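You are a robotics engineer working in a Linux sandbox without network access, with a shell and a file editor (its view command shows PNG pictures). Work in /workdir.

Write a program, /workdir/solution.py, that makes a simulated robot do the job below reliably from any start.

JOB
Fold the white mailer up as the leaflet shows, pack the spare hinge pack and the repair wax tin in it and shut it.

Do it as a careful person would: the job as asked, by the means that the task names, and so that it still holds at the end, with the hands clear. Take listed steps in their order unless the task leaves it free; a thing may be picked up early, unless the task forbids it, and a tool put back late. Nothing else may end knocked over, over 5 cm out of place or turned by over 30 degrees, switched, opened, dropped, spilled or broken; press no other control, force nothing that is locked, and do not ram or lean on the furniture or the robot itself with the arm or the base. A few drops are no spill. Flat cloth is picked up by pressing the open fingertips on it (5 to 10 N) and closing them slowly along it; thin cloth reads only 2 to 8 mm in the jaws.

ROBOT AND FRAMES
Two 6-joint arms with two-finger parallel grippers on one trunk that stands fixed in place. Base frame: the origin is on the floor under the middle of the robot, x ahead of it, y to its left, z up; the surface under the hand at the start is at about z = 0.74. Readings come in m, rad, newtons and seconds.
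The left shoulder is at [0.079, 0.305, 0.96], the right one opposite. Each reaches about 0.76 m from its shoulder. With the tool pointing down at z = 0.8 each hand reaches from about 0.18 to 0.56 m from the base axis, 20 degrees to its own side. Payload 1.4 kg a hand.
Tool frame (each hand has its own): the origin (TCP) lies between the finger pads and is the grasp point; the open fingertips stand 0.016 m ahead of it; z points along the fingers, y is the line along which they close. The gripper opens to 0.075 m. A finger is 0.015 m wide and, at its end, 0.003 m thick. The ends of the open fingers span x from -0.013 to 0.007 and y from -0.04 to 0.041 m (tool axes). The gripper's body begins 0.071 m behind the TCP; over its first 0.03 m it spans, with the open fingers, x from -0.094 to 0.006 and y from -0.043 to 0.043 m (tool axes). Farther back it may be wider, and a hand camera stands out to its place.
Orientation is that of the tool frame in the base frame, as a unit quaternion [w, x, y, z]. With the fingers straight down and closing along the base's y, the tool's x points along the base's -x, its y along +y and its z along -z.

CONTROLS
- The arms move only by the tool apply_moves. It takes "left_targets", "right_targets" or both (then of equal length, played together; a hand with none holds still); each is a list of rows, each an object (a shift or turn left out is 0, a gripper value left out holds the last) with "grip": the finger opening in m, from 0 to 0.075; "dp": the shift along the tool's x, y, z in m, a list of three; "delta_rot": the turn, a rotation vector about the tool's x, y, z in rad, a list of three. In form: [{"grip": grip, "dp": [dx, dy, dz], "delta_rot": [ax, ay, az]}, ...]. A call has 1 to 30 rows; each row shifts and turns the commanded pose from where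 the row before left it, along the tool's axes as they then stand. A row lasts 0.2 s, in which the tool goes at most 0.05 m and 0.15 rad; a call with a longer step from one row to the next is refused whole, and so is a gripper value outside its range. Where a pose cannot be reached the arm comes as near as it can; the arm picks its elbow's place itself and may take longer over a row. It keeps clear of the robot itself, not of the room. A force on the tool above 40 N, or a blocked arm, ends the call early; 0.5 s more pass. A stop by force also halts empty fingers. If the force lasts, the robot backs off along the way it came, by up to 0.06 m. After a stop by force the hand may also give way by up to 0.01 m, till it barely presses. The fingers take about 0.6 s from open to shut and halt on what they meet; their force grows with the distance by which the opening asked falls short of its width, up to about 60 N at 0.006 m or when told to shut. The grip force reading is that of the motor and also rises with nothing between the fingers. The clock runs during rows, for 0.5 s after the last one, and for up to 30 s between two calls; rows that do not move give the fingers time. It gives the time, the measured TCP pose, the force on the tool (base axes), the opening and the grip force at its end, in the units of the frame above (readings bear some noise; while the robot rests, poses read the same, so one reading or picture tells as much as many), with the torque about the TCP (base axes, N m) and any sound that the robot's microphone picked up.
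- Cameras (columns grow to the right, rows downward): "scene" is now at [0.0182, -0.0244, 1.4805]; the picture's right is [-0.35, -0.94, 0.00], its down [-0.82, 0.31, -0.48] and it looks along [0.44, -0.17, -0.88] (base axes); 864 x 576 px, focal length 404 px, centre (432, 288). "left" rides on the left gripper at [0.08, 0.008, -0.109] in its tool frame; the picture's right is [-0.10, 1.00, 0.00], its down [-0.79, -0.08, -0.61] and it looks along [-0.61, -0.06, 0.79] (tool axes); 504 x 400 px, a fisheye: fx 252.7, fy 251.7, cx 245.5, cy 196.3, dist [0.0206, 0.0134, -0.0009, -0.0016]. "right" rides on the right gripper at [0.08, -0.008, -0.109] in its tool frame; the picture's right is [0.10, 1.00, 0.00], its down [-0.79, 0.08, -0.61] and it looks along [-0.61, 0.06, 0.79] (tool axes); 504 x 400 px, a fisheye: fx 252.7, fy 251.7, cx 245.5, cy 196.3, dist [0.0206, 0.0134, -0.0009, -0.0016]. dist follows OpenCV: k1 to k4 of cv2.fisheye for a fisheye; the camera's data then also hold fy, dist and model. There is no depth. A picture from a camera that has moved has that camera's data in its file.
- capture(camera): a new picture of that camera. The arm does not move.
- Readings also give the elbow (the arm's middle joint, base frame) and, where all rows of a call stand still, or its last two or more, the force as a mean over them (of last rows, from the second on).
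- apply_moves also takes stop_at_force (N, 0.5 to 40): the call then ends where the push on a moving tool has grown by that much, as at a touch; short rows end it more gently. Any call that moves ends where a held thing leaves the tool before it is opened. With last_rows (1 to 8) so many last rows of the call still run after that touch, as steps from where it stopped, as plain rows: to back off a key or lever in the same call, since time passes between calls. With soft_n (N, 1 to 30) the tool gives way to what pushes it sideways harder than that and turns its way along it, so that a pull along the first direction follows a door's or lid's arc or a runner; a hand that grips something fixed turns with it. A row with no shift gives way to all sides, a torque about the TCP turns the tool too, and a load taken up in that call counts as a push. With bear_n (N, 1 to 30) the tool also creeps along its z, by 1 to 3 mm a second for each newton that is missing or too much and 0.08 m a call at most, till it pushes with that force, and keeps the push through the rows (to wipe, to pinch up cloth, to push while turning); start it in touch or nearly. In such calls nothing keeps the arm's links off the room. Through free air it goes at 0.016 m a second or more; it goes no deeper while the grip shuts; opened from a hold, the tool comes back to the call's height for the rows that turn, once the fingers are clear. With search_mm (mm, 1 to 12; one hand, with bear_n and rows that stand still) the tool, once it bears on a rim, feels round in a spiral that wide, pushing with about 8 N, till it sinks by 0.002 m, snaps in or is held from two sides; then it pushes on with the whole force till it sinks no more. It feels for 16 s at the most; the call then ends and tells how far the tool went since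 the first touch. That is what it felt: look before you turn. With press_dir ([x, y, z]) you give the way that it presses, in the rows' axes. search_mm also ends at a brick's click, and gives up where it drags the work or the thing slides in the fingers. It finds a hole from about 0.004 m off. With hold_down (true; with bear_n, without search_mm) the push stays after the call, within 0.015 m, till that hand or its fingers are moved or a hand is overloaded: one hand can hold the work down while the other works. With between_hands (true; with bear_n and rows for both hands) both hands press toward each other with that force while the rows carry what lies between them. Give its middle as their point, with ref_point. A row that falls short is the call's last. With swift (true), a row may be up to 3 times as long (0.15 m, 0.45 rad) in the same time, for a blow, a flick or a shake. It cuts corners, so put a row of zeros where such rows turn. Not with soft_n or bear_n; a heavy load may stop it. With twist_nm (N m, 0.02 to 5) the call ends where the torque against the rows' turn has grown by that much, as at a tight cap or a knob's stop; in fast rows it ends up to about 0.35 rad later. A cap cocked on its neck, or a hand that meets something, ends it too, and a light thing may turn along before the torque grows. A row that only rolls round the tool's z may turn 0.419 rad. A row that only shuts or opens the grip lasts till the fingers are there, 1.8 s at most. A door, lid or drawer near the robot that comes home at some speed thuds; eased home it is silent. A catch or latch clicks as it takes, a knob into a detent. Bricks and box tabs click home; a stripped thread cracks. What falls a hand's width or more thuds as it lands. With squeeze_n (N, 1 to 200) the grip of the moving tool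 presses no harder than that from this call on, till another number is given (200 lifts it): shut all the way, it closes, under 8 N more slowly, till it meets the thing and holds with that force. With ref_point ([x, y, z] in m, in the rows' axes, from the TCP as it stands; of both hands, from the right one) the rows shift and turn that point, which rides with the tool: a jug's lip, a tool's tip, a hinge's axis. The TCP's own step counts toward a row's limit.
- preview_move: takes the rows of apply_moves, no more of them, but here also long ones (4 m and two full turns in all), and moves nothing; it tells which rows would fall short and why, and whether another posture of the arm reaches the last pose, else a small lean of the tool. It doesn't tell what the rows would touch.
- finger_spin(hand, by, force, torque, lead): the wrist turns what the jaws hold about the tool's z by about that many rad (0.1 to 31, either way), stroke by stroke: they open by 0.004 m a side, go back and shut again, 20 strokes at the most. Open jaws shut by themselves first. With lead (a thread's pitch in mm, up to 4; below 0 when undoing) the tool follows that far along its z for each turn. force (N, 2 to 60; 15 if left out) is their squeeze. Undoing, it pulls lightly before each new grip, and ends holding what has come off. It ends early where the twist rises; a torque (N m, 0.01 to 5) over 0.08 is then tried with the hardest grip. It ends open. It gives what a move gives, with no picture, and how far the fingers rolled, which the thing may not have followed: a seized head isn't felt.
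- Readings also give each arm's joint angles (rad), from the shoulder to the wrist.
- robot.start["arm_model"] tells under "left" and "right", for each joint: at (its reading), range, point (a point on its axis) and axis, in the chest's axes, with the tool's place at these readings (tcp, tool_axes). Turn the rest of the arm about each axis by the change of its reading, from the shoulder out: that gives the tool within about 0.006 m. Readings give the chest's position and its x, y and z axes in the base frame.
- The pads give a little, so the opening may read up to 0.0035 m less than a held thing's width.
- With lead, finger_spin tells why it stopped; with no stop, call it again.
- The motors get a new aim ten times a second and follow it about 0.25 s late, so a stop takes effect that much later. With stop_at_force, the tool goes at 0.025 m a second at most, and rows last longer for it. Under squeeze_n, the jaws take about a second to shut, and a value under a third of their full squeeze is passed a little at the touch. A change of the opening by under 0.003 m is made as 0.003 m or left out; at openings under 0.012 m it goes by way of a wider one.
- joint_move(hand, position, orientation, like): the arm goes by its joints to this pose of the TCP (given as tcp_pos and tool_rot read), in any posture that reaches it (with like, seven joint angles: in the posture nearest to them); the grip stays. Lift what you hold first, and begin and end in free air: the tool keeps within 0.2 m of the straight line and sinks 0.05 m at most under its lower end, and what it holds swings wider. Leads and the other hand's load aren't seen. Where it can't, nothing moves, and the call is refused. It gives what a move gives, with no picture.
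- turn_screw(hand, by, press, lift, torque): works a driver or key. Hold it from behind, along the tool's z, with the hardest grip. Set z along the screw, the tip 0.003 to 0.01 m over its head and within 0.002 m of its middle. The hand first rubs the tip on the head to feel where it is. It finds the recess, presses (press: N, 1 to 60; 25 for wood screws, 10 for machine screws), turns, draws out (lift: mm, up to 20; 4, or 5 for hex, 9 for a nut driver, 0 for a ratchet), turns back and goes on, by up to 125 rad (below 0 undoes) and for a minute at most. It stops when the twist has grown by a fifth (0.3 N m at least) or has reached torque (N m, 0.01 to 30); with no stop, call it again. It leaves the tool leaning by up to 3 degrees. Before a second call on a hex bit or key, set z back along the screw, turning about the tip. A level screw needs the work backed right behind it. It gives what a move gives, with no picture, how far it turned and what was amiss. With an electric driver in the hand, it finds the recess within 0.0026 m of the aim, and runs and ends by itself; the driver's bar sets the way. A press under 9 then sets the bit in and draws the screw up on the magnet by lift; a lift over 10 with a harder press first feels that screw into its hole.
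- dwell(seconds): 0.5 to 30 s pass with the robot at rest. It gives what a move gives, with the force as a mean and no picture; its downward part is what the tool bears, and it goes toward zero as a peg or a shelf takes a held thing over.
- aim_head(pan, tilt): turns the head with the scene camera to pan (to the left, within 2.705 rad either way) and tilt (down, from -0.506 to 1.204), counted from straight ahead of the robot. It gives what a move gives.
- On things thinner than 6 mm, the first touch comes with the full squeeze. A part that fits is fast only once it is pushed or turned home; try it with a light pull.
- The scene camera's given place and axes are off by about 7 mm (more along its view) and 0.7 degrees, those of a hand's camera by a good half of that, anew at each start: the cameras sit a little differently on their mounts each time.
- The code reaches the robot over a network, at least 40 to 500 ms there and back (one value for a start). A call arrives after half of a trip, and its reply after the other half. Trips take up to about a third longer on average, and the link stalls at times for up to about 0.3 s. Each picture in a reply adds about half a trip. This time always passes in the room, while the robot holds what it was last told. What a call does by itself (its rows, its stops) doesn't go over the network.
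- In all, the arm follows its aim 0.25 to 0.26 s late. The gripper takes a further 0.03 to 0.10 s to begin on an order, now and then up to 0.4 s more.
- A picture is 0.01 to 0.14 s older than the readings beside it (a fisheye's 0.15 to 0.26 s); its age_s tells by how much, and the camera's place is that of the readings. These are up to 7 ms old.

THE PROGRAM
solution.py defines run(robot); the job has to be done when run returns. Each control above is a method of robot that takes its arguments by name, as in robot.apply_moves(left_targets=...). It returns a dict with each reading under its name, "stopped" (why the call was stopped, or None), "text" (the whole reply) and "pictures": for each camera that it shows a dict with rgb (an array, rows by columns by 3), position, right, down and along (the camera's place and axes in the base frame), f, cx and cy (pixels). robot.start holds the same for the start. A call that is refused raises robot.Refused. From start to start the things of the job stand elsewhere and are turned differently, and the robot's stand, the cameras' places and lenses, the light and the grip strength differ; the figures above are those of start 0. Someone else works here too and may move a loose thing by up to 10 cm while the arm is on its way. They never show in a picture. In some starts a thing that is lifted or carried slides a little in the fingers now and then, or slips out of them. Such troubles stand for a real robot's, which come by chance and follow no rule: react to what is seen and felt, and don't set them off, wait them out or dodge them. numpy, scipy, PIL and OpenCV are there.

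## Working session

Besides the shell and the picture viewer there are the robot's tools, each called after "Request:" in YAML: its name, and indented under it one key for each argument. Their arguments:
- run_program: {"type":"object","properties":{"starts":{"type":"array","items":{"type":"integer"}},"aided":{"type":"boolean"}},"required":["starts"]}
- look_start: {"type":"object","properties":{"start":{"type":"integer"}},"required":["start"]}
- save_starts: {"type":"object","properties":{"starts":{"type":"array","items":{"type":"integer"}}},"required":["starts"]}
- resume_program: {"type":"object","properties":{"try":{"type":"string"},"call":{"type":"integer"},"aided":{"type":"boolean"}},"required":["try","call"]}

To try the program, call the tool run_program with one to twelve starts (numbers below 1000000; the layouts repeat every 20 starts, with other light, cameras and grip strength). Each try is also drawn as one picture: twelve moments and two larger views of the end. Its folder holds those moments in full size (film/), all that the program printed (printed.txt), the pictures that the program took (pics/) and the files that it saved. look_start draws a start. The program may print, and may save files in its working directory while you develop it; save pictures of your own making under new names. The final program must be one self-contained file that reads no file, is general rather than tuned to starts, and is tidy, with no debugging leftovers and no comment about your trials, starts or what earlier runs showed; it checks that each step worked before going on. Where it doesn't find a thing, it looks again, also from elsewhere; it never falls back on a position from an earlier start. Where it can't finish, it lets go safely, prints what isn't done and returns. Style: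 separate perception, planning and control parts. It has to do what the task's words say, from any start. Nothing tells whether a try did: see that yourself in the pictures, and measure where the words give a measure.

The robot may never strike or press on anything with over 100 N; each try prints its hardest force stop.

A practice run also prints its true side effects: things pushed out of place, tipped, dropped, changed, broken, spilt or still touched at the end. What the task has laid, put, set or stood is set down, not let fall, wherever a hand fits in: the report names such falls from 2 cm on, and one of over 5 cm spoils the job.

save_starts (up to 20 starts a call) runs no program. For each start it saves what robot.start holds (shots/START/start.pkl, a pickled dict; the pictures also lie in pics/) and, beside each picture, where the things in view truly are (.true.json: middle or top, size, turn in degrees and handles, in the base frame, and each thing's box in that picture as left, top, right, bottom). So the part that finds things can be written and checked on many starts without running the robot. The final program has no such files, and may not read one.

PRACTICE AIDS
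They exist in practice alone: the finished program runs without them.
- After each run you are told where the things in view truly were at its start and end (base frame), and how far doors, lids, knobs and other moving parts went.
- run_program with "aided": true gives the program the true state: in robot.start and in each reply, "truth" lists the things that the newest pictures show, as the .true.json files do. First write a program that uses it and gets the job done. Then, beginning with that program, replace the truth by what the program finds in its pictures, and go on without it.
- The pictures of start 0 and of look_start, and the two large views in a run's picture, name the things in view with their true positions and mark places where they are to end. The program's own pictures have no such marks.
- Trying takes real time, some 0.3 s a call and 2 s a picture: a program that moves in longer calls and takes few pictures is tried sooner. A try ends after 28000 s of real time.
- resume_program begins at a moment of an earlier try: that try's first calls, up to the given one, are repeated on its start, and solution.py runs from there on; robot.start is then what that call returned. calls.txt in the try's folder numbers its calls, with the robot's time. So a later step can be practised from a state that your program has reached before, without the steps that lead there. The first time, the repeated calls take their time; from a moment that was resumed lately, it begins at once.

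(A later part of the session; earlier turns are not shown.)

```bash
cd /workdir && cat src/e_control.py src/f_planning.py src/g_job.py
```

```text
# ------------------------------------------------------------------- control

STIFFNESS = np.array([80, 80, 80, 10, 10, 10.0])
DROOP = np.array([0, -5, -3, -1, 0, 0]) * 1e-3
FRICTION = np.array([5.3, 4.5, 11, 17.5, 19, 15]) * 1e-3
FRICTION_PER_LOAD = np.array([0, 6.0, 3.0, 5.0, 0, 0]) * 1e-3


@dataclass
class Aim:
    """Where the tool's point 'at' truly is to be, and with what force it is to push there.

    A free aim is reached by turning the joints evenly, any other one along a straight line.
    """
    point: np.ndarray
    rotation: np.ndarray
    at: np.ndarray = field(default_factory=TIP.copy)
    push: np.ndarray = field(default_factory=lambda: np.zeros(3))
    grip: float = None
    free: bool = False

    @property
    def tool(self):
        return pose(self.rotation, self.point - self.rotation @ self.at)

    def moved(self, shift, **changes):
        return replace(self, point=self.point + shift, **changes)


class Hand:
    """Turns aims into commands for one soft arm, leading each joint by its friction and its load."""

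    def __init__(self, name, reading):
        self.name, self.arm = name, Arm(name)
        self.read(reading)
        self.at, self.grip = TIP, self.width
        self.start_afresh()

    def start_afresh(self):
        """Take the measured pose as the commanded one, as the robot does after a stop."""
        self.command = self.arm.tool(self.q)
        self.goal, self.turning_point = self.q.copy(), self.q.copy()
        self.ways, self.trim, self.push = np.zeros(6), np.zeros(6), np.zeros(3)

    def read(self, reading):
        self.q = self.arm.joints(pose(from_quaternion(reading[self.name + "_tool_rot"]), reading[self.name + "_tcp_pos"]))
        self.width, self.joint_angles = reading[self.name + "_width"], list(reading[self.name + "_joint angles"])

    def tool(self):
        return self.arm.true_tool(self.q, self.ways)

    def tip(self):
        return carry(self.tool(), self.at)

    def miss(self):
        """How far the working point is from where it was sent."""
        return self.tip() - carry(self.arm.true_tool(self.goal), self.at)

    def readings_for(self, aim):
        """Joint readings for an aim; the tool leans outward a little where the wrist is at its limit."""
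        across = unit(np.cross(aim.point - self.arm.shoulder, [0, 0, 1]))
        for lean in np.arange(0, 0.25, 0.01):
            q = self.arm.readings_for(replace(aim, rotation=turn(across * lean) @ aim.rotation).tool, 0.04)
            if q is not None:
                return q
        raise Trouble(f"the {self.name} hand can't reach {np.round(aim.point, 3)}")

    def rows_needed(self, aim, pace):
        way = np.linalg.norm(aim.point - carry(self.arm.true_tool(self.goal), aim.at))
        swing = np.abs(self.readings_for(aim) - self.goal).max()
        squeeze = 0 if aim.grip is None else abs(aim.grip - self.grip)
        press = np.linalg.norm(aim.push - self.push)
        return int(np.ceil(max(way / pace, swing / min(0.12, 6 * pace), squeeze / (2 * pace), press / 4, 0.5)))

    def friction(self, q):
        return FRICTION + BACKLASH + FRICTION_PER_LOAD * np.abs(self.arm.weight_torques(q))

    def lead(self, q):
        """The command that brings the joints to readings q."""
        moved = np.abs(q - self.turning_point) > 0.0015
        self.ways = np.where(moved, np.sign(q - self.turning_point), self.ways)
        self.turning_point = np.where(moved, q, self.turning_point)
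        ahead = q + DROOP + self.trim + self.friction(q) * self.ways + self.arm.levers(q, self.at) @ self.push / STIFFNESS
        return self.arm.tool(np.clip(ahead, JOINT_LOW + 0.005, JOINT_HIGH - 0.005))

    def commands(self, aim, count):
        """(commanded pose, grip) for each of count steps to the aim."""
        first, last = self.goal, self.readings_for(aim)
        start = self.arm.true_tool(first)
        origin, spin = carry(start, aim.at), turn_vector(start[:3, :3].T @ aim.rotation)
        push, grip, steps = self.push, self.grip, []
        self.at = aim.at
        for u in np.arange(1, count + 1) / count:
            if aim.free:
                q = first + (last - first) * u
                self.trim = self.trim * (1 - u)
            else:
                between = replace(aim, point=origin + (aim.point - origin) * u, rotation=start[:3, :3] @ turn(spin * u))
                q = self.readings_for(between)
            self.push = push + (aim.push - push) * u
            self.grip = grip if aim.grip is None else grip + (aim.grip - grip) * u
            steps.append((self.lead(q), self.grip))
        self.goal = last
        return steps

    def take_up_load(self, before, limit):
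        """From how the joints came from 'before' toward their goal, add the load that they met, up to limit (N)."""
        went = np.where(np.abs(self.q - before) > 0.002, np.sign(self.q - before), 0)
        short = self.goal + BACKLASH * self.ways - self.q
        sliding = short + self.friction(self.q) * (self.ways - went)
        self.trim = self.trim + np.where(went != 0, sliding, np.where(np.sign(short) == self.ways, short, 0))
        levers = self.arm.levers(self.goal, self.at)
        force = np.linalg.solve(levers.T @ (levers / STIFFNESS[:, None]), levers.T @ self.trim)
        self.trim = self.trim * min(1, limit / (np.linalg.norm(force) + 1e-9))
        self.ways, self.turning_point = np.where(went != 0, went, self.ways), self.q.copy()

    def correction(self):
        """A command that takes out what the joints still miss."""
        short = self.goal + BACKLASH * self.ways - self.q
        wrong = np.abs(short) > 0.002
        self.trim = self.trim + np.where(wrong & (np.sign(short) == self.ways), short, 0)
        self.ways = np.where(wrong, np.sign(short), self.ways)
        self.turning_point = self.goal.copy()
        return self.lead(self.goal), self.grip


class Body:
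    """Both hands and the head."""

    def __init__(self, robot):
        self.robot = robot
        self.hands = {name: Hand(name, robot.start) for name in SIDES}

    def call(self, control, **arguments):
        try:
            reply = getattr(self.robot, control)(**arguments)
        except self.robot.Refused as refusal:
            raise Trouble(f"{control} was refused: {refusal}") from refusal
        if "left_tcp_pos" in reply:
            for hand in self.hands.values():
                hand.read(reply)
        return reply

    def picture(self, camera):
        return Picture(self.call("capture", camera=camera)["pictures"][camera])

    def move(self, paths, pace=0.02, wait=0, **options):
        """Take each hand named in paths through its aims; pace is the longest step of one row."""
        paths = {name: path if isinstance(path, list) else [path] for name, path in paths.items()}
        steps = {name: [] for name in paths}
        for i in range(max(map(len, paths.values()))):
            aims = {name: path[min(i, len(path) - 1)] for name, path in paths.items()}
            count = max(self.hands[name].rows_needed(aim, pace) for name, aim in aims.items())
            for name, aim in aims.items():
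                steps[name] += self.hands[name].commands(aim, count)
        self.send({name: s + s[-1:] * wait for name, s in steps.items()}, **options)

    def follow(self, name, aims, limit, within=0.004):
        """Take a hand through its aims against a load that isn't known, pushing up to limit (N) beyond the plan."""
        hand = self.hands[name]
        for aim in aims:
            for _ in range(3):
                before = hand.q
                self.move({name: aim}, pace=0.008, wait=1)
                hand.take_up_load(before, limit)
                if np.linalg.norm(hand.miss()) < within:
                    break

    def settle(self, *names, within=0.001):
        """Bring hands that hang in free air exactly to their aims."""
        for _ in range(3):
            off = [name for name in names if np.linalg.norm(self.hands[name].miss()) > within]
            if off:
                self.send({name: [self.hands[name].correction()] * 2 for name in off})

    def anchor(self, name):
        """Rows are relative, so give a hand in free air its commanded pose outright."""
        hand = self.hands[name]
        self.call("joint_move", hand=name, position=hand.command[:3, 3].tolist(),
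                  orientation=to_quaternion(hand.command[:3, :3]).tolist(), like=hand.joint_angles)

    def rows(self, steps):
        """Cut the way through the commanded poses into rows that the robot takes."""
        rows, now = [], {name: self.hands[name].command for name in steps}
        for together in zip(*steps.values()):
            ways = {name: difference(now[name], tool) for name, (tool, _) in zip(steps, together)}
            parts = 1 + int(max(max(np.linalg.norm(w[:3]) / 0.048, np.linalg.norm(w[3:]) / 0.145) for w in ways.values()))
            rows += [{name: (now[name] @ nudge(ways[name] * (k + 1) / parts), grip)
                      for name, (_, grip) in zip(steps, together)} for k in range(parts)]
            now = {name: rows[-1][name][0] for name in steps}
        return rows

    def send(self, steps, carrying=False, **options):
        """Play the commanded poses. Card that slides out of the jaws doesn't end the move, unless it is carried."""
        rows = self.rows(steps)
        while rows:
            targets = {name + "_targets": [] for name in steps}
            for row in rows[:30]:
                for name, (tool, grip) in row.items():
                    step = difference(self.hands[name].command, tool)
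                    self.hands[name].command = tool
                    targets[name + "_targets"].append({"dp": step[:3].tolist(), "delta_rot": step[3:].tolist(),
                                                       "grip": float(np.clip(grip, 0, 0.075))})
            reply = self.call("apply_moves", **targets, **options)
            slipped = re.search(r"row (\d+).*left the tool", reply["stopped"] or "")
            if slipped and not carrying:
                for name in steps:
                    self.hands[name].command = self.hands[name].arm.tool(self.hands[name].q)
                rows = self.rows({name: [row[name] for row in rows[int(slipped[1]) - 1:]] for name in steps})
            elif reply["stopped"] or "out of reach" in reply["text"]:
                for name in steps:
                    self.hands[name].start_afresh()
                raise Trouble(f"a move was cut short: {reply['stopped'] or 'out of reach'}")
            else:
                rows = rows[30:]


# ------------------------------------------------------------------ planning

WORK_PLACE = on_bench(0.355, 0, -np.pi / 2)
TURNING_SPOT = np.array([0.39, 0, BENCH])
GYRATION = 0.157
UP = np.array([0, 0, 1.0])
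PARKED = (-0.9, 0, 1.9, 1.2, 1.57, 0)
LOOKOUTS = ((0.0, 0.9, 1.4, 1.3, 1.0, 1.1), (0.0, 0.3, 2.5, 0.1, 0.7, 1.7), (1.0, 0.9, 1.2, 1.3, 1.4, 0.5),
            (0.4, 0.5, 2.1, 1.1, 0.9, -1.7), (0.1, 0.8, 1.2, 1.0, 0.9, -1.3), (0.9, 0.3, 2.4, -0.1, 2.2, -1.0),
            (0.4, 0.1, 2.5, -0.2, 2.1, -0.2), (1.0, 0.7, 1.8, -0.1, 2.3, 1.4))


class Site:
    """Makes aims from millimetres and directions in the mailer's frame; the left side's are mirrored."""

    def __init__(self, mailer, side="right"):
        self.mailer, self.mirror = mailer, np.array([SIDES[side], 1, 1])

    def way(self, vector):
        return self.mailer[:3, :3] @ (self.mirror * vector)

    def point(self, millimetres):
        return self.mailer[:3, 3] + self.way(millimetres) / 1000

    def local(self, point):
        return carry(inverse(self.mailer), point) * self.mirror * 1000

    def aim(self, point, along, camera, push=(0, 0, 0), grip=None, finger=None, free=False):
        """The fingertips point 'along' with the camera toward 'camera'.

        With 'finger', the point is the inner edge of the open fingertip that lies that way.
        """
        rotation, at = axes(self.way(along), self.way(camera)), TIP.copy()
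        if finger is not None:
            at[1] = np.sign(rotation[:, 1] @ self.way(finger)) * grip / 2
        return Aim(self.point(point), rotation, at, self.way(push), grip, free)


def posture(arm, q, grip=0.0):
    tool = arm.true_tool(np.array(q))
    return Aim(carry(tool, TIP), tool[:3, :3], grip=grip, free=True)


def from_above(arm, point):
    """An aim for the shut fingers at a point, leaning outward as the reach demands, or None beyond the reach."""
    out = (point - arm.shoulder) * [1, 1, 0]
    lean, out = 200 * max(0, np.linalg.norm(out) - 0.45), unit(out)
    # At a great lean the camera must be beside the fingers, or it would meet the bench.
    aim = Aim(point, axes(out * sin(lean) - UP * cos(lean), -out if lean < 36 else np.cross(out, UP) * arm.sign), grip=0.0)
    return aim if all(arm.readings_for(aim.moved(UP * z).tool, 0.08) is not None for z in (0, 0.045)) else None


def edge_stroke(arm, blank, edge, outward, angle):
    """Aims for a fingertip on the bench that draws an edge of the flat blank round, and the turn that they give.

    The stroke never leads away from the robot: pushed that way, the soft arm digs its fingers in.
    """
    middle, way = carry(blank, BLANK_MIDDLE), np.sign(angle)
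    lever = np.cross(outward, edge - middle)[2]
    if way * lever < 0.1:
        return [], 0
    pivot = middle + np.cross(outward, UP) * GYRATION ** 2 / lever
    aims, reached = [], 0
    for swept in np.r_[-way * 0.045, np.linspace(0, angle, 2 + int(abs(angle) / 0.06))]:
        spin = turn(UP * swept)
        point, normal = pivot + spin @ (edge - pivot), spin @ outward
        heading, drift = unit(way * np.cross(UP, point - pivot)), pivot + spin @ (middle - pivot) - TURNING_SPOT
        aim, out = from_above(arm, point), (point - arm.shoulder) * [1, 1, 0]
        if (aim is None or point[0] < 0.27 or np.linalg.norm(out) > 0.62 or heading @ unit(out) > 0.1
                or np.linalg.norm(drift) > 0.09):
            break
        half_finger = np.abs(normal @ aim.rotation) @ [0.01, 0.003, 0]
        aims.append(aim.moved(normal * half_finger, push=2 * heading - 2 * UP))
        reached = abs(swept) if len(aims) > 1 else 0
    return aims, reached


def plan_swing(arms, blank, angle):
    """The hand and the stroke that turn the flat blank by as much of the angle as can be done at once."""
    name = "left" if angle > 0 else "right"
    edges = [((220, 63), (0, 1)), ((225, -62), (0, -1)), ((93, 288), (1, 0)), ((153.5, 222), (1, 0)),
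             ((168, -100), (1, 0)), ((130, -129), (0.08, -1)), ((155, 121), (0.49, 0.87)), ((135, 159), (0.79, -0.61))]
    sites = [Site(blank, side) for side in SIDES]
    aims, reached = max((edge_stroke(arms[name], blank, site.point((*edge, 0)), site.way((*outward, 0)), angle)
                         for edge, outward in edges for site in sites), key=lambda stroke: stroke[1])
    if not reached:
        raise Trouble("no edge of the flat mailer can be drawn round")
    return name, aims

# ----------------------------------------------------------------------- job

class Job:
    def __init__(self, robot):
        self.body = Body(robot)
        self.hands = self.body.hands
        self.head = None
        self.mailer = None

    # Looking

    def park(self, *names):
        self.body.move({name: posture(self.hands[name].arm, PARKED, None) for name in names or SIDES}, pace=0.045)

    def look(self):
        picture = self.body.picture("scene")
        if self.head is not None:
            picture.place = self.head
        return picture

    def find_blank(self):
        for _ in range(2):
            found = locate_blank(self.look())
            if found:
                self.mailer = found[0]
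                return found[1]
            self.park()
        raise Trouble("the flat mailer isn't in sight")

    def survey(self):
        """Use the flat blank as a gauge for the head camera and for both arms."""
        for _ in range(3):
            self.head = self.find_blank()
            blank, good = self.mailer, True
            for name, hand in self.hands.items():
                views = []
                for q in LOOKOUTS:
                    self.body.move({name: posture(hand.arm, q)}, pace=0.045, wait=2)
                    views.append(HandView(self.body.picture(name), hand.q, hand.ways))
                self.park(name)
                good &= calibrate_arm(hand.arm, views, blank) >= 5
            self.find_blank()
            if good and np.abs(difference(blank, self.mailer)).max() < 0.004:
                return
        raise Trouble("the arms could not be gauged against the flat mailer")

    def find(self, thing):
        for _ in range(2):
            found = find_thing(self.look(), thing)
            if found is not None:
                return found
            self.park()
        raise Trouble(f"the {thing.name} isn't in sight")

    # Making room

    def come_down(self, aims, hover=0.04):
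        """Bring hands from free air to just above their aims."""
        self.body.move({name: aim.moved(UP * hover, free=True, push=np.zeros(3)) for name, aim in aims.items()}, pace=0.04)
        self.body.move({name: aim.moved(UP * 0.008, push=np.zeros(3)) for name, aim in aims.items()}, pace=0.012, wait=1)
        self.body.settle(*aims, within=0.002)

    def lift_off(self, *names, height=0.04):
        """Let hands that bear on something relax, first sideways and then upward, and raise them."""
        paths = {}
        for name in names:
            hand = self.hands[name]
            here = Aim(hand.tip(), hand.arm.true_tool(hand.goal)[:3, :3], hand.at, hand.push * UP)
            paths[name] = [here, here.moved(0, push=np.zeros(3)), here.moved(UP * height, push=np.zeros(3))]
        self.body.move(paths, pace=0.015)

    def slide(self, name, start, end, force):
        """Press a fingertip on something and draw it over the bench."""
        hand, way = self.hands[name], unit(end - start)
        first, last = (from_above(hand.arm, point) for point in (start, end))
        if first is None or last is None:
            raise Trouble(f"{np.round(start, 3)} is out of reach")
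        self.come_down({name: first})
        pull = force * (0.6 * way - UP)
        self.body.move({name: [first, first.moved(0, push=-UP * force), first.moved(0, push=pull),
                               last.moved(0, push=pull)]}, pace=0.012, wait=1)
        for _ in range(2):
            short = np.clip((end - hand.tip()) @ way, 0, 0.02)
            if short > 0.003:
                last = last.moved(way * short, push=pull)
                self.body.move({name: last}, pace=0.012, wait=1)
        self.lift_off(name)
        self.park(name)

    def swing_blank(self, angle):
        name, aims = plan_swing({name: hand.arm for name, hand in self.hands.items()}, self.mailer, angle)
        self.come_down({name: aims[0]})
        back = unit(aims[-2].point - aims[-1].point) * 0.008
        self.body.move({name: [aims[0].moved(0, push=-2 * UP)] + aims[1:]}, pace=0.012, wait=1)
        self.body.move({name: aims[-1].moved(back, push=np.zeros(3))}, pace=0.01)
        self.lift_off(name)
        self.park(name)

    def set_aside(self, thing):
        """Slide a thing out of the blank's way, to where its hand can take it later."""
        spot = np.array([0.41, -0.43 * SIDES[thing.hand], BENCH])
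        for _ in range(4):
            place = self.find(thing)[:3, 3]
            if np.abs(place - spot).max() < 0.035:
                return
            self.slide(thing.hand, place + UP * thing.size[2], spot + UP * thing.size[2], 5)
        raise Trouble(f"the {thing.name} could not be moved aside")

    def square_blank(self):
        """Slide and turn the flat blank until it lies before the robot with its lid pointing away."""
        for _ in range(30):
            self.find_blank()
            middle, angle = carry(self.mailer, BLANK_MIDDLE), wrap(yaw_of(WORK_PLACE) - yaw_of(self.mailer))
            straight = abs(angle) < 0.05
            spot = carry(WORK_PLACE, BLANK_MIDDLE) if abs(angle) < 0.3 else TURNING_SPOT
            if np.linalg.norm(middle - spot) > (0.009 if straight else 0.022):
                self.slide("right" if middle[1] < 0 else "left", middle + UP * CARD / 1000, spot + UP * CARD / 1000, 14)
            elif not straight:
                self.swing_blank(angle)
            else:
                return
        raise Trouble("the flat mailer could not be brought into place")

    def prepare(self):
        self.body.call("aim_head", pan=0, tilt=1.1)
        self.park()
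        self.survey()
        first = self.mailer
        for thing in (PACK, TIN):
            self.set_aside(thing)
        self.square_blank()
        if np.linalg.norm(carry(first, BLANK_MIDDLE) - carry(self.mailer, BLANK_MIDDLE)) > 0.1:
            self.survey()
```

```bash
cd /workdir && cat ex.py hx.py fx.py
```

```text
from hx import *
Z=np.array([0,0,1.0]); X=np.array([1.0,0,0]); Y=np.array([0,1.0,0])
def arc(crease,out,r,a,off=0):
    out=np.array(out,float)
    return np.array(crease,float)+r*(out*cos(a)+Z*sin(a))+off*(out*sin(a)-Z*cos(a))
def hold(job,name,pt,f=9):
    site=Site(job.mailer,name); a=from_above(job.hands[name].arm,site.point(pt))
    job.come_down({name:a}); job.body.move({name:[a,a.moved(0,push=-f*UP)]},pace=0.012)
def go(job,name,aims,tag='',pace=0.01,pic=None,cap=True,wait=1):
    job.body.move({name:aims},pace=pace,wait=wait); st(job,tag,cap=cap,name=pic)
import body
def lean(toward_x=0,toward_y=0):
    "fingers point down and by these degrees toward +x / +y"
    return unit([np.tan(np.radians(toward_x)),np.tan(np.radians(toward_y)),-1])
def hold(job,name,pt,f=12,along=lean(-20,5),cam=(0.4,-1,0)):
    site=Site(job.mailer,name); a=site.aim(pt,along,cam,grip=0)
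    job.come_down({name:a}); job.body.move({name:[a,a.moved(0,push=-f*UP)]},pace=0.012)
def clear(job):
    Sp=[body.spheres(h,job.hands[h].tool(),job.hands[h].width) for h in SIDES]
    return f"gap{body.gap(*Sp)*1000:.0f} plate{min(map(body.plate_gap,Sp))*1000:.0f}"
def F(job,h='right'): return np.round(job.mailer[:3,:3].T@S['last'][h+'_wrist_force'],1)
def go(job,name,aims,tag='',pace=0.01,pic=None,cap=True,wait=1):
    job.body.move({name:aims},pace=pace,wait=wait); st(job,f'{tag} F{F(job,name).tolist()}'.replace(', ',','),cap=cap,name=pic,only=name)
def crease_torque(job,h,point):
    r=S['last']; Rm=job.mailer[:3,:3].T
    return np.round(Rm@(np.array(r[h+'_ft_torque'])+np.cross(np.array(r[h+'_tcp_pos'])-Site(job.mailer).point(point),r[h+'_wrist_force'])),2)
def PP(name,**ang): return panel_poses({k.replace('_',' '):v for k,v in ang.items()})[name]
def ride(site,M,p,along,cam,**k): return site.aim(carry(M,np.array(p,float)),M[:3,:3]@np.array(along,float),M[:3,:3]@np.array(cam,float),**k)
def chk(job,h,aims,other=None,tag=''):
    o=[]
    for a in aims:
        q=job.hands[h].arm.readings_for(a.tool,0.0)
        if q is None: o.append('--'); continue
        Sp=body.spheres(h,a.tool,a.grip or 0); m=np.minimum(q-JOINT_LOW,JOINT_HIGH-q)
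        o.append(f"q{m.argmin()+1}:{m.min():.2f}/p{body.plate_gap(Sp)*1000:.0f}/f{body.floor_gap(Sp)*1000:.0f}"+(f"/g{body.gap(Sp,body.spheres(OTHER[h],other.tool))*1000:.0f}" if other else ''))
    print(tag,*o)
def offline():
    class R: pass
    job,_,_=pickle.load(open('/workdir/runs/024_start11/ck_flat.pkl','rb')); job.mailer=WORK_PLACE
    for h in SIDES: job.hands[h].arm.errors=Arm.USUAL.copy()
    return job

def poly_dist(P,corners):
    "distance of points (n,3; panel flat mm) to the card"
    c=np.array(corners,float); a=c; b=np.roll(c,-1,0); d=b-a
    t=np.clip(((P[:,None,:2]-a)*d).sum(-1)/(d*d).sum(-1),0,1)
    e=np.linalg.norm(P[:,None,:2]-a-t[...,None]*d,axis=-1).min(1)
    inside=np.array([cv2.pointPolygonTest(c.astype(np.float32),(float(x),float(y)),False)>0 for x,y in P[:,:2]])
    e=np.where(inside,0,e); z=np.maximum(np.abs(P[:,2]-1.5)-1.5,0)
    return np.hypot(e,z)
ABB={n:(''.join(w[0] for w in n.split()) if ' ' in n else n[0].upper()) for n in PANELS}; ABB['base']='O'
def pgaps(mailer,Sp,ang,lim=12):
    P=carry(inverse(mailer),Sp[:,:3])*1000; o={}
    for n,M in panel_poses(ang).items():
        d=poly_dist(carry(inverse(M),P),PANELS[n].corners)-Sp[:,3]*1000
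        if d.min()<lim: o[ABB[n]]=(int(round(d.min())),int(d.argmin()))
    return o
def chk2(job,h,items,other=None,tag='',lim=10):
    "items: (label, aim, angles)"
    print(tag)
    for lab,a,ang in items:
        q=job.hands[h].arm.readings_for(a.tool,0.0)
        if q is None:
            q=job.hands[h].arm.joints(a.tool); print('  ',lab,'--',None if q is None else np.round(q,2)); continue
        Sp=body.spheres(h,a.tool,a.grip or 0); m=np.minimum(q-JOINT_LOW,JOINT_HIGH-q)
        g=pgaps(job.mailer,Sp,ang,lim)
        print('  ',lab,f"q{m.argmin()+1}:{m.min():.2f} p{body.plate_gap(Sp)*1000:.0f} f{body.floor_gap(Sp[Sp[:,3]>.0075])*1000:.0f}"+(f" g{body.gap(Sp,body.spheres(OTHER[h],other.tool,other.grip or 0))*1000:.0f}" if other else ''),' '.join(f'{k}{v[0]}:{body.NAMES[v[1]]}' for k,v in g.items()),np.round(q,1).tolist())
"""dev harness: truth, logs, checkpoints"""
import pickle, sys, traceback, time, os
import lib
from lib import *
np.set_printoptions(precision=3,suppress=True,linewidth=220)
S=dict(n=0,truth={},log=[],shots=0,save=False,job=None)
_call=Body.call
def call(self,control,**kw):
    r=_call(self,control,**kw); S['n']+=1
    if 'truth' in r and control=='capture': S['truth'].update({t['name'].replace('white mailer ',''):dict(t,n=S['n']) for t in r['truth']})
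    if control=='capture':
        S['shot']=d=r['pictures'][kw['camera']]
        if S['save']: save(f"{S['n']:03d}{kw['camera'][0]}")
    if 'left_tcp_pos' in r:
        S['last']=r
        for l in r['text'].split('\n'):
            if l.strip() and not l.startswith(('time_s','left_','right_','chest','head pan','left joints allow','right joints allow')): print('  !',S['n'],l[:300])
    return r
Body.call=call
def save(name):
    j=S['job']; d=dict(S['shot'],truth=dict(S['truth']),n=S['n'],head=j.head,mailer=j.mailer,hands=pickle.dumps(j.hands),angles=dict(getattr(j,'angles',{})))
    pickle.dump(d,open(name+'.pkl','wb'))
SHORT={'front wall':'F','back wall':'B','lid':'L','tuck flap':'T'}
for s in ('left','right'):
    for k,v in (('front ear','fe'),('back ear','be'),('outer wall','o'),('wall top','t'),('inner wall','i'),('lid wing','w')): SHORT[s+' '+k]=s[0]+v
def angles(): return ' '.join(f"{v}={S['truth'][k]['now']:.0f}{'' if S['truth'][k]['n']>=S['n']-2 else '?'}" for k,v in SHORT.items() if k in S['truth'] and abs(S['truth'][k]['now'])>1.5)
def st(job,tag='',cap=True,name=None,cam='scene',only=None):
    if cap: job.body.picture(cam)
    if name: save(name)
    m=S['truth'].get('white mailer'); site=Site(job.mailer); o=''
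    for h,hand in job.hands.items():
        if np.abs(hand.goal-PARKED).max()>0.2 and only in (None,h): o+=f" {h[0].upper()}{np.round(site.local(hand.tip())).astype(int).tolist()}m{np.round(job.mailer[:3,:3].T@hand.miss()*1000).astype(int).tolist()}".replace(', ',',')+(f'w{hand.width*1000:.1f}' if hand.grip>0 or hand.width>.001 else '')
    print(S['n'],tag,o,'|',angles() if cap else '',(f"@{m['centre'][0]*1000:.0f},{m['centre'][1]*1000:.0f},{m['centre'][2]*1000:.0f},{m['yaw']:.0f}"+(f" tilt{m['tilt']}" if m.get('tilt') else '')) if m and cap else '')
def ckpt(job,name):
    r=job.body.robot; job.body.robot=None; pickle.dump((job,S['n'],S['truth']),open(f'ck_{name}.pkl','wb')); job.body.robot=r; print('CKPT',name,S['n'])
def load(robot,run,name):
    job,S['n'],S['truth']=pickle.load(open(f'/workdir/runs/{run}/ck_{name}.pkl','rb')); job.body.robot=robot; S['job']=job; return job
def new(robot):
    S['job']=Job(robot); return S['job']
def guard(f):
    def run(robot):
        try: f(robot)
        except Trouble as e: print('TROUBLE',S['n'],e,[x.name+':'+str(x.lineno) for x in traceback.extract_tb(e.__traceback__)][1:-1])
        except Exception: traceback.print_exc(file=sys.stdout)
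        print(' '*3000)
    return run
def trace(job):
    m=Body.send
    def send(self,steps,**k):
        try: m(self,steps,**k)
        finally:
            st(job,'  mv%d'%len(next(iter(steps.values()))),cap=False); print('        F',*[h[0]+str(np.round(job.mailer[:3,:3].T@S['last'][h+'_wrist_force']).astype(int)) for h in steps])
    Body.send=send
from ex import *
I=np.interp
def out(el,yy=0): return unit([-cos(el),np.tan(np.radians(yy)),-sin(el)])
def ear_handle(job,wall,R='right'):
    S_=Site(job.mailer,R); w={'front':-1,'back':1}[wall]; ear=f'right {wall} ear'
    y0=92*w; c=(104.8,y0,1.5); N=5
    A=lambda p,push=(0,0,0): S_.aim(p,lean(-10,-10 if w<0 else 0),-Y,push=push,grip=0.07,finger=X)
    first=A((174,y0,0)); job.come_down({R:first})
    go(job,R,[first,first.moved(0,push=-2.5*UP)],'touch',pace=0.005,cap=False)
    go(job,R,A((168,y0,0),(-N,0,-2)),'in',pace=0.004,cap=False)
    go(job,R,A((168,y0,0.5),(-N,0,0)),'in',pace=0.004,cap=False)
    path=[]
    for a in (5,10,20,30,45,60,68):
        d=X*cos(a)+Z*sin(a); t=-X*sin(a)+Z*cos(a)
        path.append(A(arc(c,X,63.3,a)-0.5*Z,-d*N*(1 if a<25 else 0.6 if a<50 else 0.4)+1*t))
    go(job,R,path,'pried',pace=0.008)
    go(job,R,[A((127,y0,70)),A((155,y0,70)),A((185,y0,55))],'off')
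    e0,pre,top={'front':(60,10,40),'back':(50,15,66)}[wall]
    E=lambda t,x,g,e=e0: ride(S_,panel_poses({wall:t,ear:e})[ear],(x,107*w,1.5),(-cos(pre),-sin(pre),0),-Y,grip=g)
    go(job,R,[E(0,175,0.05,38),E(0,150,0.04,40),E(0,135,0.03,45),E(0,133,0.012)],'around')
    go(job,R,E(0,133,0.0),'pinch',wait=3)
    go(job,R,[E(t,133,0.0) for t in np.linspace(0,top,5)[1:]],top,pace=0.008,pic=wall+'top')
    go(job,R,[E(0.55*top,133,0.0),E(0.5*top,133,0.02,45),E(0.45*top,180,0.04,38)],'open',pace=0.008)
    P=lambda e,f=0: S_.aim(carry(panel_poses({wall:0.43*top,ear:e})[ear],(148,80*w,3)),lean(-25,-8 if w<0 else 0),-Y,grip=0,push=(0,0,-f))
    go(job,R,[E(0.45*top,200,0.02,50),P(35).moved(UP*0.03),P(35),P(15),P(0,1)],'flat',pace=0.012)
    go(job,R,[P(10).moved(UP*0.06)],'up',pace=0.02)
def front_push(job,R='right'):
    S_=Site(job.mailer,R)
    def W(t,f=1):
        M=PP('front',front=t); N=I(t,[15,45,70],[4,2.5,0])*f; T=4.5*f*I(t,[15,30],[0.5,1])
        return S_.aim(carry(M,[-25,-I(t,[15,60],[129,121]),I(t,[15,30,60,90],[-11,-10,-5,0])]),lean(-22,15),(1,-0.1,0),grip=0.07,finger=-Y,push=M[:3,:3]@[0,N,T])
    first=W(15,0).moved(S_.way((0,-0.009,0)))
    job.come_down({R:first},hover=0.05); go(job,R,first,'before',pic='f0')
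    for ts in ((15,),(25,35),(50,70,90)): go(job,R,[W(t) for t in ts],ts[-1],pace=0.008)
    drive(job,R,[(t,W(t),S_.way(PP('front',front=t)[:3,2])) for t in (102,114,126,138,146,152)],9)
    go(job,R,[W(130,0.5),W(100,0),W(70,0)],'back')
    go(job,R,W(70,0).moved(UP*0.05),'up')
def back_sweep(job,R='right'):
    S_=Site(job.mailer,R)
    def W(t,dx=0,f=1):
        M=PP('back',back=t); y=I(t,[30,80,130],[222,205,128])
        return S_.aim(carry(M,[I(t,[15,30,60,130],[135,130,105,85])+dx,y,I(t,[30,60,120,150],[-15,-20,-8,-3])]),out(I(t,[30,90,150],[18,25,45]),I(t,[30,75],[15,0])),-Y,grip=0,push=M[:3,2]*f*I(t,[30,60,150],[0,200,280])/(y-66))
    go(job,R,[W(30,70).moved(0,free=True),W(20,50),W(20)],'under')
    go(job,R,[W(t) for t in (35,50,65,80)],80,pace=0.012)
    drive(job,R,[(t,W(t),S_.way(PP('back',back=t)[:3,2])) for t in (95,110,122,134,144,152)],9)
    go(job,R,[W(130,f=0.5),W(105,f=0),W(75,f=0),W(70,80,f=0)],'out',pace=0.012,pic='out')

def drive(job,R,steps,limit):
    extra=0; h=job.hands[R]
    for t,aim,n in steps:
        for _ in range(4):
            go(job,R,aim.moved(0,push=aim.push+extra*n),f'{t} +{extra:.1f}',pace=0.008,pic=f'd{S["n"]}')
            behind=-h.miss()@n; spent=extra>=limit; extra=np.clip(extra+np.clip(behind*400,-3,3),-3,limit)
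            if behind<0.004: break
            if spent: return
```

```bash
cd /workdir && cat gx.py
```

```text
from fx import *
from px import *
def measure(job,tag='',**loose):
    loose={k.replace('_',' '):v for k,v in loose.items()}
    P=job.look(); A=dict({k:0.0 for k in PANELS if k!='base'},**getattr(job,'angles',{})); pl=job.mailer
    save('m%d'%S['n'])
    pl,_,f=refine(P,pl,A,{},(6,4,2.5,1.5),0.02)
    for _ in range(2):
        for n,(lo,hi) in loose.items():
            A[n]=max(np.arange(lo,hi+1,3.0),key=lambda a:agreement(P,pl,{**A,n:a},family(n),2))
    for w in ((3,2,1.5),(1.5,1,1)): pl,A,f=refine(P,pl,A,{k:5 for k in A},w)
    job.mailer,job.angles=pl,A; T=true_angles(S['truth'],S['n']); m=S['truth'].get('white mailer')
    print(S['n'],'M',tag,f"{pl[0,3]*1000:.0f},{pl[1,3]*1000:.0f},{np.degrees(yaw_of(pl)):.1f} (true {m['centre'][0]*1000:.0f},{m['centre'][1]*1000:.0f},{m['yaw']:.0f}) ok{f.matched.mean():.2f}",
          ' '.join(f"{ABB[k]}={a:.0f}"+(f"({T[k]:.0f})" if k in T else '') for k,a in A.items() if abs(a)>3 or abs(T.get(k,0))>3))
def take_wall(job,H,target=None,f=6):
    G=lambda m,g,t=job.angles['front'],push=(0,0,0): Site(m,H).aim(carry(PP('front',front=t),[62,-108,1.5]),lean(-25,0),X,grip=g,push=push)
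    job.come_down({H:G(job.mailer,0.035)},hover=0.06); go(job,H,[G(job.mailer,0.035),G(job.mailer,0)],'pinch',wait=3,cap=False)
    if target is not None:
        go(job,H,[G(job.mailer,0).moved(UP*0.003),G(target,0).moved(UP*0.003)],'moved',cap=False,pace=0.006); job.mailer=target
    go(job,H,[G(job.mailer,0),G(job.mailer,0,push=(0,0,-f))],'held',cap=False)
def let_go(job,H):
    hand=job.hands[H]; here=Aim(hand.tip(),hand.arm.true_tool(hand.goal)[:3,:3],hand.at)
    job.body.move({H:[here,here.moved(0,grip=0.035),here.moved(-here.rotation[:,2]*0.06)]},pace=0.012)
def ear_pose(job,R,wall,e): return panel_poses({wall:job.angles[wall],f'right {wall} ear':e})[f'right {wall} ear']
def front_ear(job,R):
    S_=Site(job.mailer,R); e0=job.angles[R+' front ear']
    def W(e,f=1):
        M=ear_pose(job,R,'front',e)
        return S_.aim(carry(M,[104.8+I(e,[30,150],[45,42]),-(66.4+36),-5]),lean(I(e,[0,90],[-8,-25]),0),X,grip=0,push=M[:3,2]*f*I(e,[0,160],[1.2,2]))
    first=W(e0-22,0); job.come_down({R:first},hover=0.06); go(job,R,first,'before',pic='e0')
    for es in ((e0,0,20,40),(60,80,100),(120,135,150),(160,170)): go(job,R,[W(e) for e in es],es[-1],pic=f'e{es[-1]}',wait=2)
    go(job,R,[W(150,0),W(120,0),W(90,0),W(65,0),W(65,0).moved(UP*0.06)],'up',pace=0.015)
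def back_ear(job,R):
    S_=Site(job.mailer,R); e0=job.angles[R+' back ear']
    def W(e,f=1):
        M=ear_pose(job,R,'back',e)
        return S_.aim(carry(M,[104.8+I(e,[0,90],[50,45]),66.4+14,-I(e,[90,150],[8,3])]),lean(I(e,[30,80,130],[-46,-34,-18]),I(e,[0,60,130],[-3,24,32])),(I(e,[45,130],[0.0,1]),I(e,[45,130],[-1,-0.2]),0),grip=0,push=M[:3,2]*f*I(e,[0,160],[1.2,2]))
    first=W(e0-18,0); back=-first.rotation[:,2]*0.07
    job.body.move({R:[first.moved(back+S_.way((0.03,-0.12,0.03)),free=True),first.moved(back)]},pace=0.04); go(job,R,first,'before',pic='b0')
    for es in ((e0,15,30,45),(60,80,100),(120,135,150),(160,168)): go(job,R,[W(e) for e in es],es[-1],pic=f'b{es[-1]}',wait=2)
    last=W(65,0); go(job,R,[W(150,0),W(120,0),W(90,0),last,last.moved(-last.rotation[:,2]*0.07)],'up',pace=0.015)
def side_pry(job,R):
    S_=Site(job.mailer,R); c=(108.3,0,1.5); N=5
    A=lambda p,push=(0,0,0),a=0: S_.aim(p,lean(-10,I(a,[5,35],[5,22])),-Y,push=push,grip=0.07,finger=X)
    first=A((250.5,0,0)); job.come_down({R:first})
    go(job,R,[first,first.moved(0,push=-2.5*UP)],'touch',pace=0.005,cap=False)
    go(job,R,A((244.3,0,0),(-N,0,-2)),'in',pace=0.004,cap=False)
    go(job,R,A((244.3,0,0.5),(-N,0,0)),'in',pace=0.004,cap=False)
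    for As in ((3,6,10),(15,20,30),(40,50)):
        path=[]
        for a in As:
            d=X*cos(a)+Z*sin(a); t=-X*sin(a)+Z*cos(a)
            path.append(A(arc(c,X,136,a)-0.5*Z,-d*N*I(a,[25,50],[1,0.6])+1.5*t,a))
        go(job,R,path,a,pace=0.008,pic=f'p{a}')
    go(job,R,[A((205,0,118),a=50),A((250,0,100),a=50),A((335,0,100),a=50)],'off',pace=0.015)
def side_aim(job,R,a,p,f=1,grip=0.07):
    t=min(0.9*p,95); M=PP('right inner',right_outer=a,right_top=t,right_inner=p-t); P=carry(M,[I(a+p,[20,60,200,240],[232,226,226,236]),-5,-I(p,[0,70],[6,0])])
    if p>=90: grip=min(0.07,(I(p,[90,108,125,180],[124,116,112,111])-P[0])/1000)
    push=M[:3,2]*(I(p,[0,80,110,150],[3,3.5,3,0]) if p else 1.5)-X*I(p,[40,80,110,130],[0,1.5,1.5,0])
    return Site(job.mailer,R).aim(P,lean(I(a+p,[20,90,150],[-40,-8,0]),I(a,[20,60],[12,28])),-Y,grip=grip,finger=-X,push=push*f)
def side_roll(job,R):
    S_=Site(job.mailer,R); U=lambda a,f=1: side_aim(job,R,a,0,f,I(a,[45,80],[0,0.07]))
    first=U(12,0); go(job,R,[first.moved(S_.way((0.045,0,0.05))),first.moved(S_.way((0.04,0,0.0))),first],'under',pace=0.015,cap=False)
    go(job,R,[U(a) for a in (25,40,55,70,80,90)],90,cap=False)
    for Ps in ((15,30,45,60,75,90),(105,120),(135,150)):
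        go(job,R,[side_aim(job,R,90,p) for p in Ps],Ps[-1],pic=f'v{Ps[-1]}',pace=0.008)
        if job.hands[R].miss()[2]>0.025: raise Trouble('jam')
    C=lambda g,z=15: S_.aim((110,-5,z),lean(0,28),-Y,grip=g,finger=X)
    for g in (0.03,0.024,0.018,0.012,0.006):
        go(job,R,C(g),g,pace=0.004,wait=2); print('     grip',S['last'][R+'_gripper_force'])
    go(job,R,S_.aim((105,-5,15),lean(0,28),-Y,grip=0),'pinch',wait=3,pic='pinch')
    opened=S_.aim((105,-5,15),lean(0,28),-Y,grip=0.03); go(job,R,opened,'open',wait=2,pic='open')
    go(job,R,opened.moved(-opened.rotation[:,2]*0.07),'up',pace=0.015)

READY=(0.4,0,1.9,1.2,1.57,0)
def reach(job,H,a,back=0.09):
    free=a.moved(-a.rotation[:,2]*back,free=True,push=np.zeros(3))
    job.body.move({H:[posture(job.hands[H].arm,READY,None),free]},pace=0.04)
    job.body.move({H:a.moved(-a.rotation[:,2]*0.008,push=np.zeros(3))},pace=0.012,wait=1); job.body.settle(H,within=0.002)
def leave(job,H,back=0.09):
    hand=job.hands[H]; here=Aim(hand.tip(),hand.arm.true_tool(hand.goal)[:3,:3],hand.at)
    job.body.move({H:[here,here.moved(-here.rotation[:,2]*back)]},pace=0.015)
    job.body.move({H:[posture(hand.arm,READY,None),posture(hand.arm,PARKED,None)]},pace=0.04)
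def hold_base(job,H,f=18):
    a=Site(job.mailer,H).aim((45,0,3),lean(-10,26),-Y,grip=0); reach(job,H,a); job.body.move({H:[a,a.moved(0,push=-f*UP)]},pace=0.012)
def hold_ear(job,H,f=22):
    S_=Site(job.mailer,H); b=job.angles['back']; e=job.angles[H+' back ear']
    def G(t,e,g,push=(0,0,0)):
        M=panel_poses({'back':t,'right back ear':e})['right back ear']
        return ride(S_,M,(104.8+47,66.4+42,1.5),(-sin(38),-cos(38),0),X,grip=g,push=push)
    reach(job,H,G(b,e,0.035),0.07); go(job,H,[G(b,e,0.035),G(b,e,0)],'pinch',wait=3,cap=False)
    go(job,H,[G((b+91)/2,91,0),G(91,90,0),G(91,90,0,(0,0,-f))],'upright',pace=0.006)
def hand_picture(job,H):
    hand=job.hands[H]; P=job.body.picture(H)
    P.place=hand.tool()@inverse(hand.arm.tool(hand.q))@P.place@nudge(hand.arm.errors[12:]); return P
def grasp_aim(arm,place,thing):
    out=unit((place[:3,3]-arm.shoulder)*[1,1,0]); way=out if thing is TIN else place[:3,0]*np.sign(place[:3,0]@out)
    return Aim(place[:3,3]+UP*0.007+way*0.005,axes(way*sin(28)-UP*cos(28),-way),grip=0.075)
def pack(job,thing):
    H=thing.hand; hand=job.hands[H]; place=job.find(thing); a=grasp_aim(hand.arm,place,thing); t=S['truth'][thing.name]; print(thing.name,place[:2,3],np.degrees(yaw_of(place)),t['centre'],t['yaw'])
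    job.body.move({H:a.moved(UP*0.05,free=True)},pace=0.04,wait=2)
    p2=find_thing(hand_picture(job,H),thing,near=place[:3,3]); save('hover'+H); print('hand',None if p2 is None else (p2[:2,3],np.degrees(yaw_of(p2))))
    job.body.move({H:a.moved(UP*0.025)},pace=0.012,wait=1); job.body.settle(H,within=0.002)
    go(job,H,a,'down',cap=False); job.body.move({H:a.moved(0,grip=0)},wait=5,squeeze_n=12); print('grip',hand.width,S['last'][H+'_gripper_force'])
    hand_picture(job,H); save('held'+H)
    b=Site(job.mailer,H).aim((38,10,10),lean(0,28),-Y,grip=0)
    job.body.move({H:[a.moved(UP*0.02,grip=0),a.moved(UP*0.085,grip=0)]},pace=0.012,carrying=True); print('F',S['last'][H+'_wrist_force'])
    via=Site(job.mailer,H).aim((260,-25,100),lean(0,28),-Y,grip=0,free=True)
    job.body.move({H:[via,Site(job.mailer,H).aim((38,-10,100),lean(0,28),-Y,grip=0),b.moved(UP*0.075)]},pace=0.02,wait=1,carrying=True); job.body.settle(H,within=0.002); st(job,'over',name='over'+H)
    hand_picture(job,H); save('heldb'+H)
    go(job,H,b.moved(UP*0.01),'low',cap=False); go(job,H,b.moved(0,push=-2*UP),'set',pace=0.005,cap=False)
    job.body.move({H:b.moved(0,grip=0.064)},wait=3,squeeze_n=200); go(job,H,b.moved(UP*0.03,grip=0.064),'up',cap=False,pace=0.015); leave(job,H,0.07)
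    job.look(); t=S['truth'][thing.name]; print('in box',Site(job.mailer).local(np.array(t['centre'])),t['yaw'],t['tilt'])
def hold_top(job,H,f=20):
    a=Site(job.mailer,H).aim((105.5,-12,68),lean(-28,22),-Y,grip=0); reach(job,H,a,0.06); go(job,H,[a,a.moved(0,push=-f*UP)],'hold',pace=0.006)
def wing(job,R):
    S_=Site(job.mailer,R)
    def W(e,f=1,g=None):
        M=panel_poses({'back':job.angles['back'],'lid':job.angles['lid'],'right wing':e}); P=carry(M['right wing'],[97+I(e,[0,90],[47,44]),192,-I(e,[0,70],[6,0])])
        ahead=(P-carry(M['lid'],[97,192,0]))@M['lid'][:3,2]
        if g is None: g=I(e,[20,70],[0,0.07]) if e<90 else min(0.07,(ahead+I(e,[90,110,130],[16,8,2]))/1000)
        return S_.aim(P,M['lid'][:3,:3]@[-cos(35),-sin(35),I(e,[0,60],[0.15,0])],Z,grip=g,finger=-Y,push=M['right wing'][:3,2]*f*I(e,[0,110,150],[2.5,2,0]))
    first=W(-15,0); job.body.move({R:[first.moved(S_.way((0.09,-0.08,0.03)),free=True),first.moved(S_.way((0.06,0.0,0.02))),first]},pace=0.03); go(job,R,first,'before',pic='w0')
    for es in ((0,15,30),(45,60),(75,90),(105,120),(135,150),(160,),(170,)): go(job,R,[W(e) for e in es],es[-1],pic=f'w{es[-1]}',pace=0.008)
    go(job,R,[W(140,0),W(110,0),W(85,0),W(85,0).moved(S_.way((0.06,-0.02,0.03)))],'off',pace=0.015); job.park(R)

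def sync(job):
    for n,h in job.hands.items():
        h.joint_angles=list(S.get('last',job.body.robot.start)[n+'_joint angles']); job.body.anchor(n)
def seat(job,names,f=20):
    A={H:Site(job.mailer,H).aim((104,-8,70),lean(0,14),X,grip=0.03) for H in names}
    for H,a in A.items(): reach(job,H,a,0.05)
    for k in (f,0):
        job.body.move({H:a.moved(0,push=-k*UP) for H,a in A.items()},pace=0.006,wait=2); st(job,f'seat{k}',name=f'seat{k}')
    for H in A: leave(job,H,0.05)
def hold_middle(job,H,f=20):
    a=Site(job.mailer,H).aim((0,-15,3),lean(-14,24),-Y,grip=0); reach(job,H,a,0.1); go(job,H,[a,a.moved(0,push=-f*UP)],'hold',pace=0.006)
def lock(job,R,sq=12):
    S_=Site(job.mailer,R); C=lambda g,z=17,f=0: S_.aim((105.3,-5,z),lean(0,28),-Y,grip=g,push=(0,0,-f))
    reach(job,R,C(0.03,75),0.02); go(job,R,C(0.03),'around',cap=False)
    job.body.move({R:C(0)},wait=4,squeeze_n=sq); st(job,'pinch %.0f'%S['last'][R+'_gripper_force'])
    go(job,R,C(0,15,18),'down',pace=0.005,wait=2)
    job.body.move({R:[C(0,15),C(0.03,15)]},wait=2,squeeze_n=200); st(job,'open'); leave(job,R,0.08)
def follow(job,R,steps,limit,within=0.003,tries=3):
    extra=np.zeros(3); h=job.hands[R]
    for t,aim in steps:
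        for _ in range(tries):
            go(job,R,aim.moved(0,push=aim.push+extra),f'{t} P{np.round(job.mailer[:3,:3].T@(aim.push+extra),1).tolist()}',pace=0.008,pic=f'd{S["n"]}')
            J=h.arm.levers(h.goal,h.at); miss=h.miss()
            extra=extra-0.8*np.linalg.solve(J.T@(J/STIFFNESS[:,None]),miss); extra*=min(1,limit/np.linalg.norm(extra))
            if np.linalg.norm(miss)<within: break
def tuck(job,R,top=85):
    S_=Site(job.mailer,R); d=58; A=job.angles
    def G(T,g,back=0,f=0):
        M=panel_poses({'back':A['back'],'lid':A['lid'],'tuck':T})['tuck']
        return ride(S_,M,(66+back*sin(d),260.8+32+back*cos(d),1.5),(-sin(d),-cos(d),0),(-cos(d),sin(d),0),grip=g,push=(0,f,0))
    T0=A['tuck']; job.body.move({R:[G(T0,0.05,90).moved(0,free=True),G(T0,0.05,20),G(T0,0.05)]},pace=0.03,wait=1); job.body.settle(R,within=0.002)
    go(job,R,G(T0,0),'pinch',wait=3,pic='t0')
    for Ts in ((15,30),(45,60),(72,top)): go(job,R,[G(T,0,f=I(T,[0,90],[0,2.5])) for T in Ts],Ts[-1],pace=0.008,pic=f't{Ts[-1]}')
    go(job,R,[G(65,0),G(48,0),G(45,0.035),G(45,0.035,70)],'off',pace=0.012); job.park(R)
def close(job,R,x=-45,b=44):
    S_=Site(job.mailer,R); A=job.angles; T0=A['tuck']
    def W(L,T,off=0,f=1):
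        M=panel_poses({'back':I(L,[0,15],[A['back'],91]),'lid':L,'tuck':T})['tuck']; F=f*min(T-T0+6,0.4*T+12)*0.008/(b/1000)
        return S_.aim(carry(M,(x,260.8+b,-2-off)),lean(I(L,[0,50],[-38,-28]),I(L,[0,60],[8,26])),X,grip=0,push=M[:3,2]*F)
    first=W(0,T0,12,0); job.body.move({R:[first.moved(S_.way((0.1,-0.03,0.05)),free=True),first.moved(UP*0.03),first]},pace=0.03); go(job,R,first,'before',pic='c0')
    follow(job,R,[((L,T),W(L,T)) for L,T in ((5,T0+5),(18,T0+10),(32,T0+14),(45,68),(50,80),(54,95),(57,108),(62,108),(67,107))],8)
    last=W(67,107,25,0).moved(UP*0.008); go(job,R,[W(67,107,0,0),last,last.moved(UP*0.06)],'off',pic='in')
    P=lambda L,f: S_.aim(carry(panel_poses({'back':90,'lid':L})['lid'],(0,248,0)),lean(-20,12),X,grip=0,push=(0,0,-f))
    go(job,R,[P(67,0).moved(UP*0.025),P(67,0)],'above',pace=0.015)
    for L,f in ((80,5),(90,7),(92,14),(92,0)): go(job,R,P(L,f),(L,f),pace=0.006,pic=f'l{L}{f}')
    leave(job,R,0.06)
def close(job,R,x=-10):
    S_=Site(job.mailer,R); A=job.angles; T0=A['tuck']
    def W(L,T,tilt,off=0,f=1):
        P=panel_poses({'back':I(L,[0,15],[A['back'],91]),'lid':L,'tuck':T}); front=carry(P['tuck'],(x,260.8+42,-1-off))
        way=np.array([0,cos(tilt),sin(tilt)]); n=P['lid'][:3,2]
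        g=min(72,(carry(P['lid'],(0,200,-1))-front)@n/(way@n)) if L>20 else 72
        side=I(L,[0,50],[32,22])
        return S_.aim(front,np.cross(way,X)*cos(side)-X*sin(side),X,grip=g/1000,finger=-Y,push=f*np.array([0,I(L,[20,45,57],[-0.8,1,3]),-I(L,[0,45],[1.5,2])]))
    first=W(0,T0,0,15,0); job.body.move({R:[first.moved(S_.way((0.1,-0.02,0.05)),free=True),first.moved(UP*0.03),first]},pace=0.03); go(job,R,first,'before',pic='c0')
    for L,T,tilt in ((5,T0+5,0),(18,T0+10,0),(32,T0+14,0),(42,66,2),(48,75,7),(52,86,13),(54,98,20),(56,110,26),(60,111,27),(64,111,28),(68,110,28)):
        n=S['n']; job.body.follow(R,[W(L,T,tilt)],6); h=job.hands[R]; J=h.arm.levers(h.goal,h.at)
        st(job,f"{L},{T:.0f} n{S['n']-n} P{np.round(job.mailer[:3,:3].T@(h.push+np.linalg.solve(J.T@(J/STIFFNESS[:,None]),J.T@h.trim)),1)}",name=f'c{L}',only=R)
    P=lambda L,f,tilt: S_.aim(carry(panel_poses({'back':90,'lid':L})['lid'],(x,232,-1)),lean(-22,tilt),X,grip=0.072,finger=Y,push=(0,0,-f))
    job.hands[R].trim*=0
    for L,f,tilt in ((68,3,20),(78,4,10),(90,5,5),(92,12,5),(92,0,5)): go(job,R,P(L,f,tilt),(L,f),pace=0.006,pic=f'l{L}{f}')
    leave(job,R,0.06)
```

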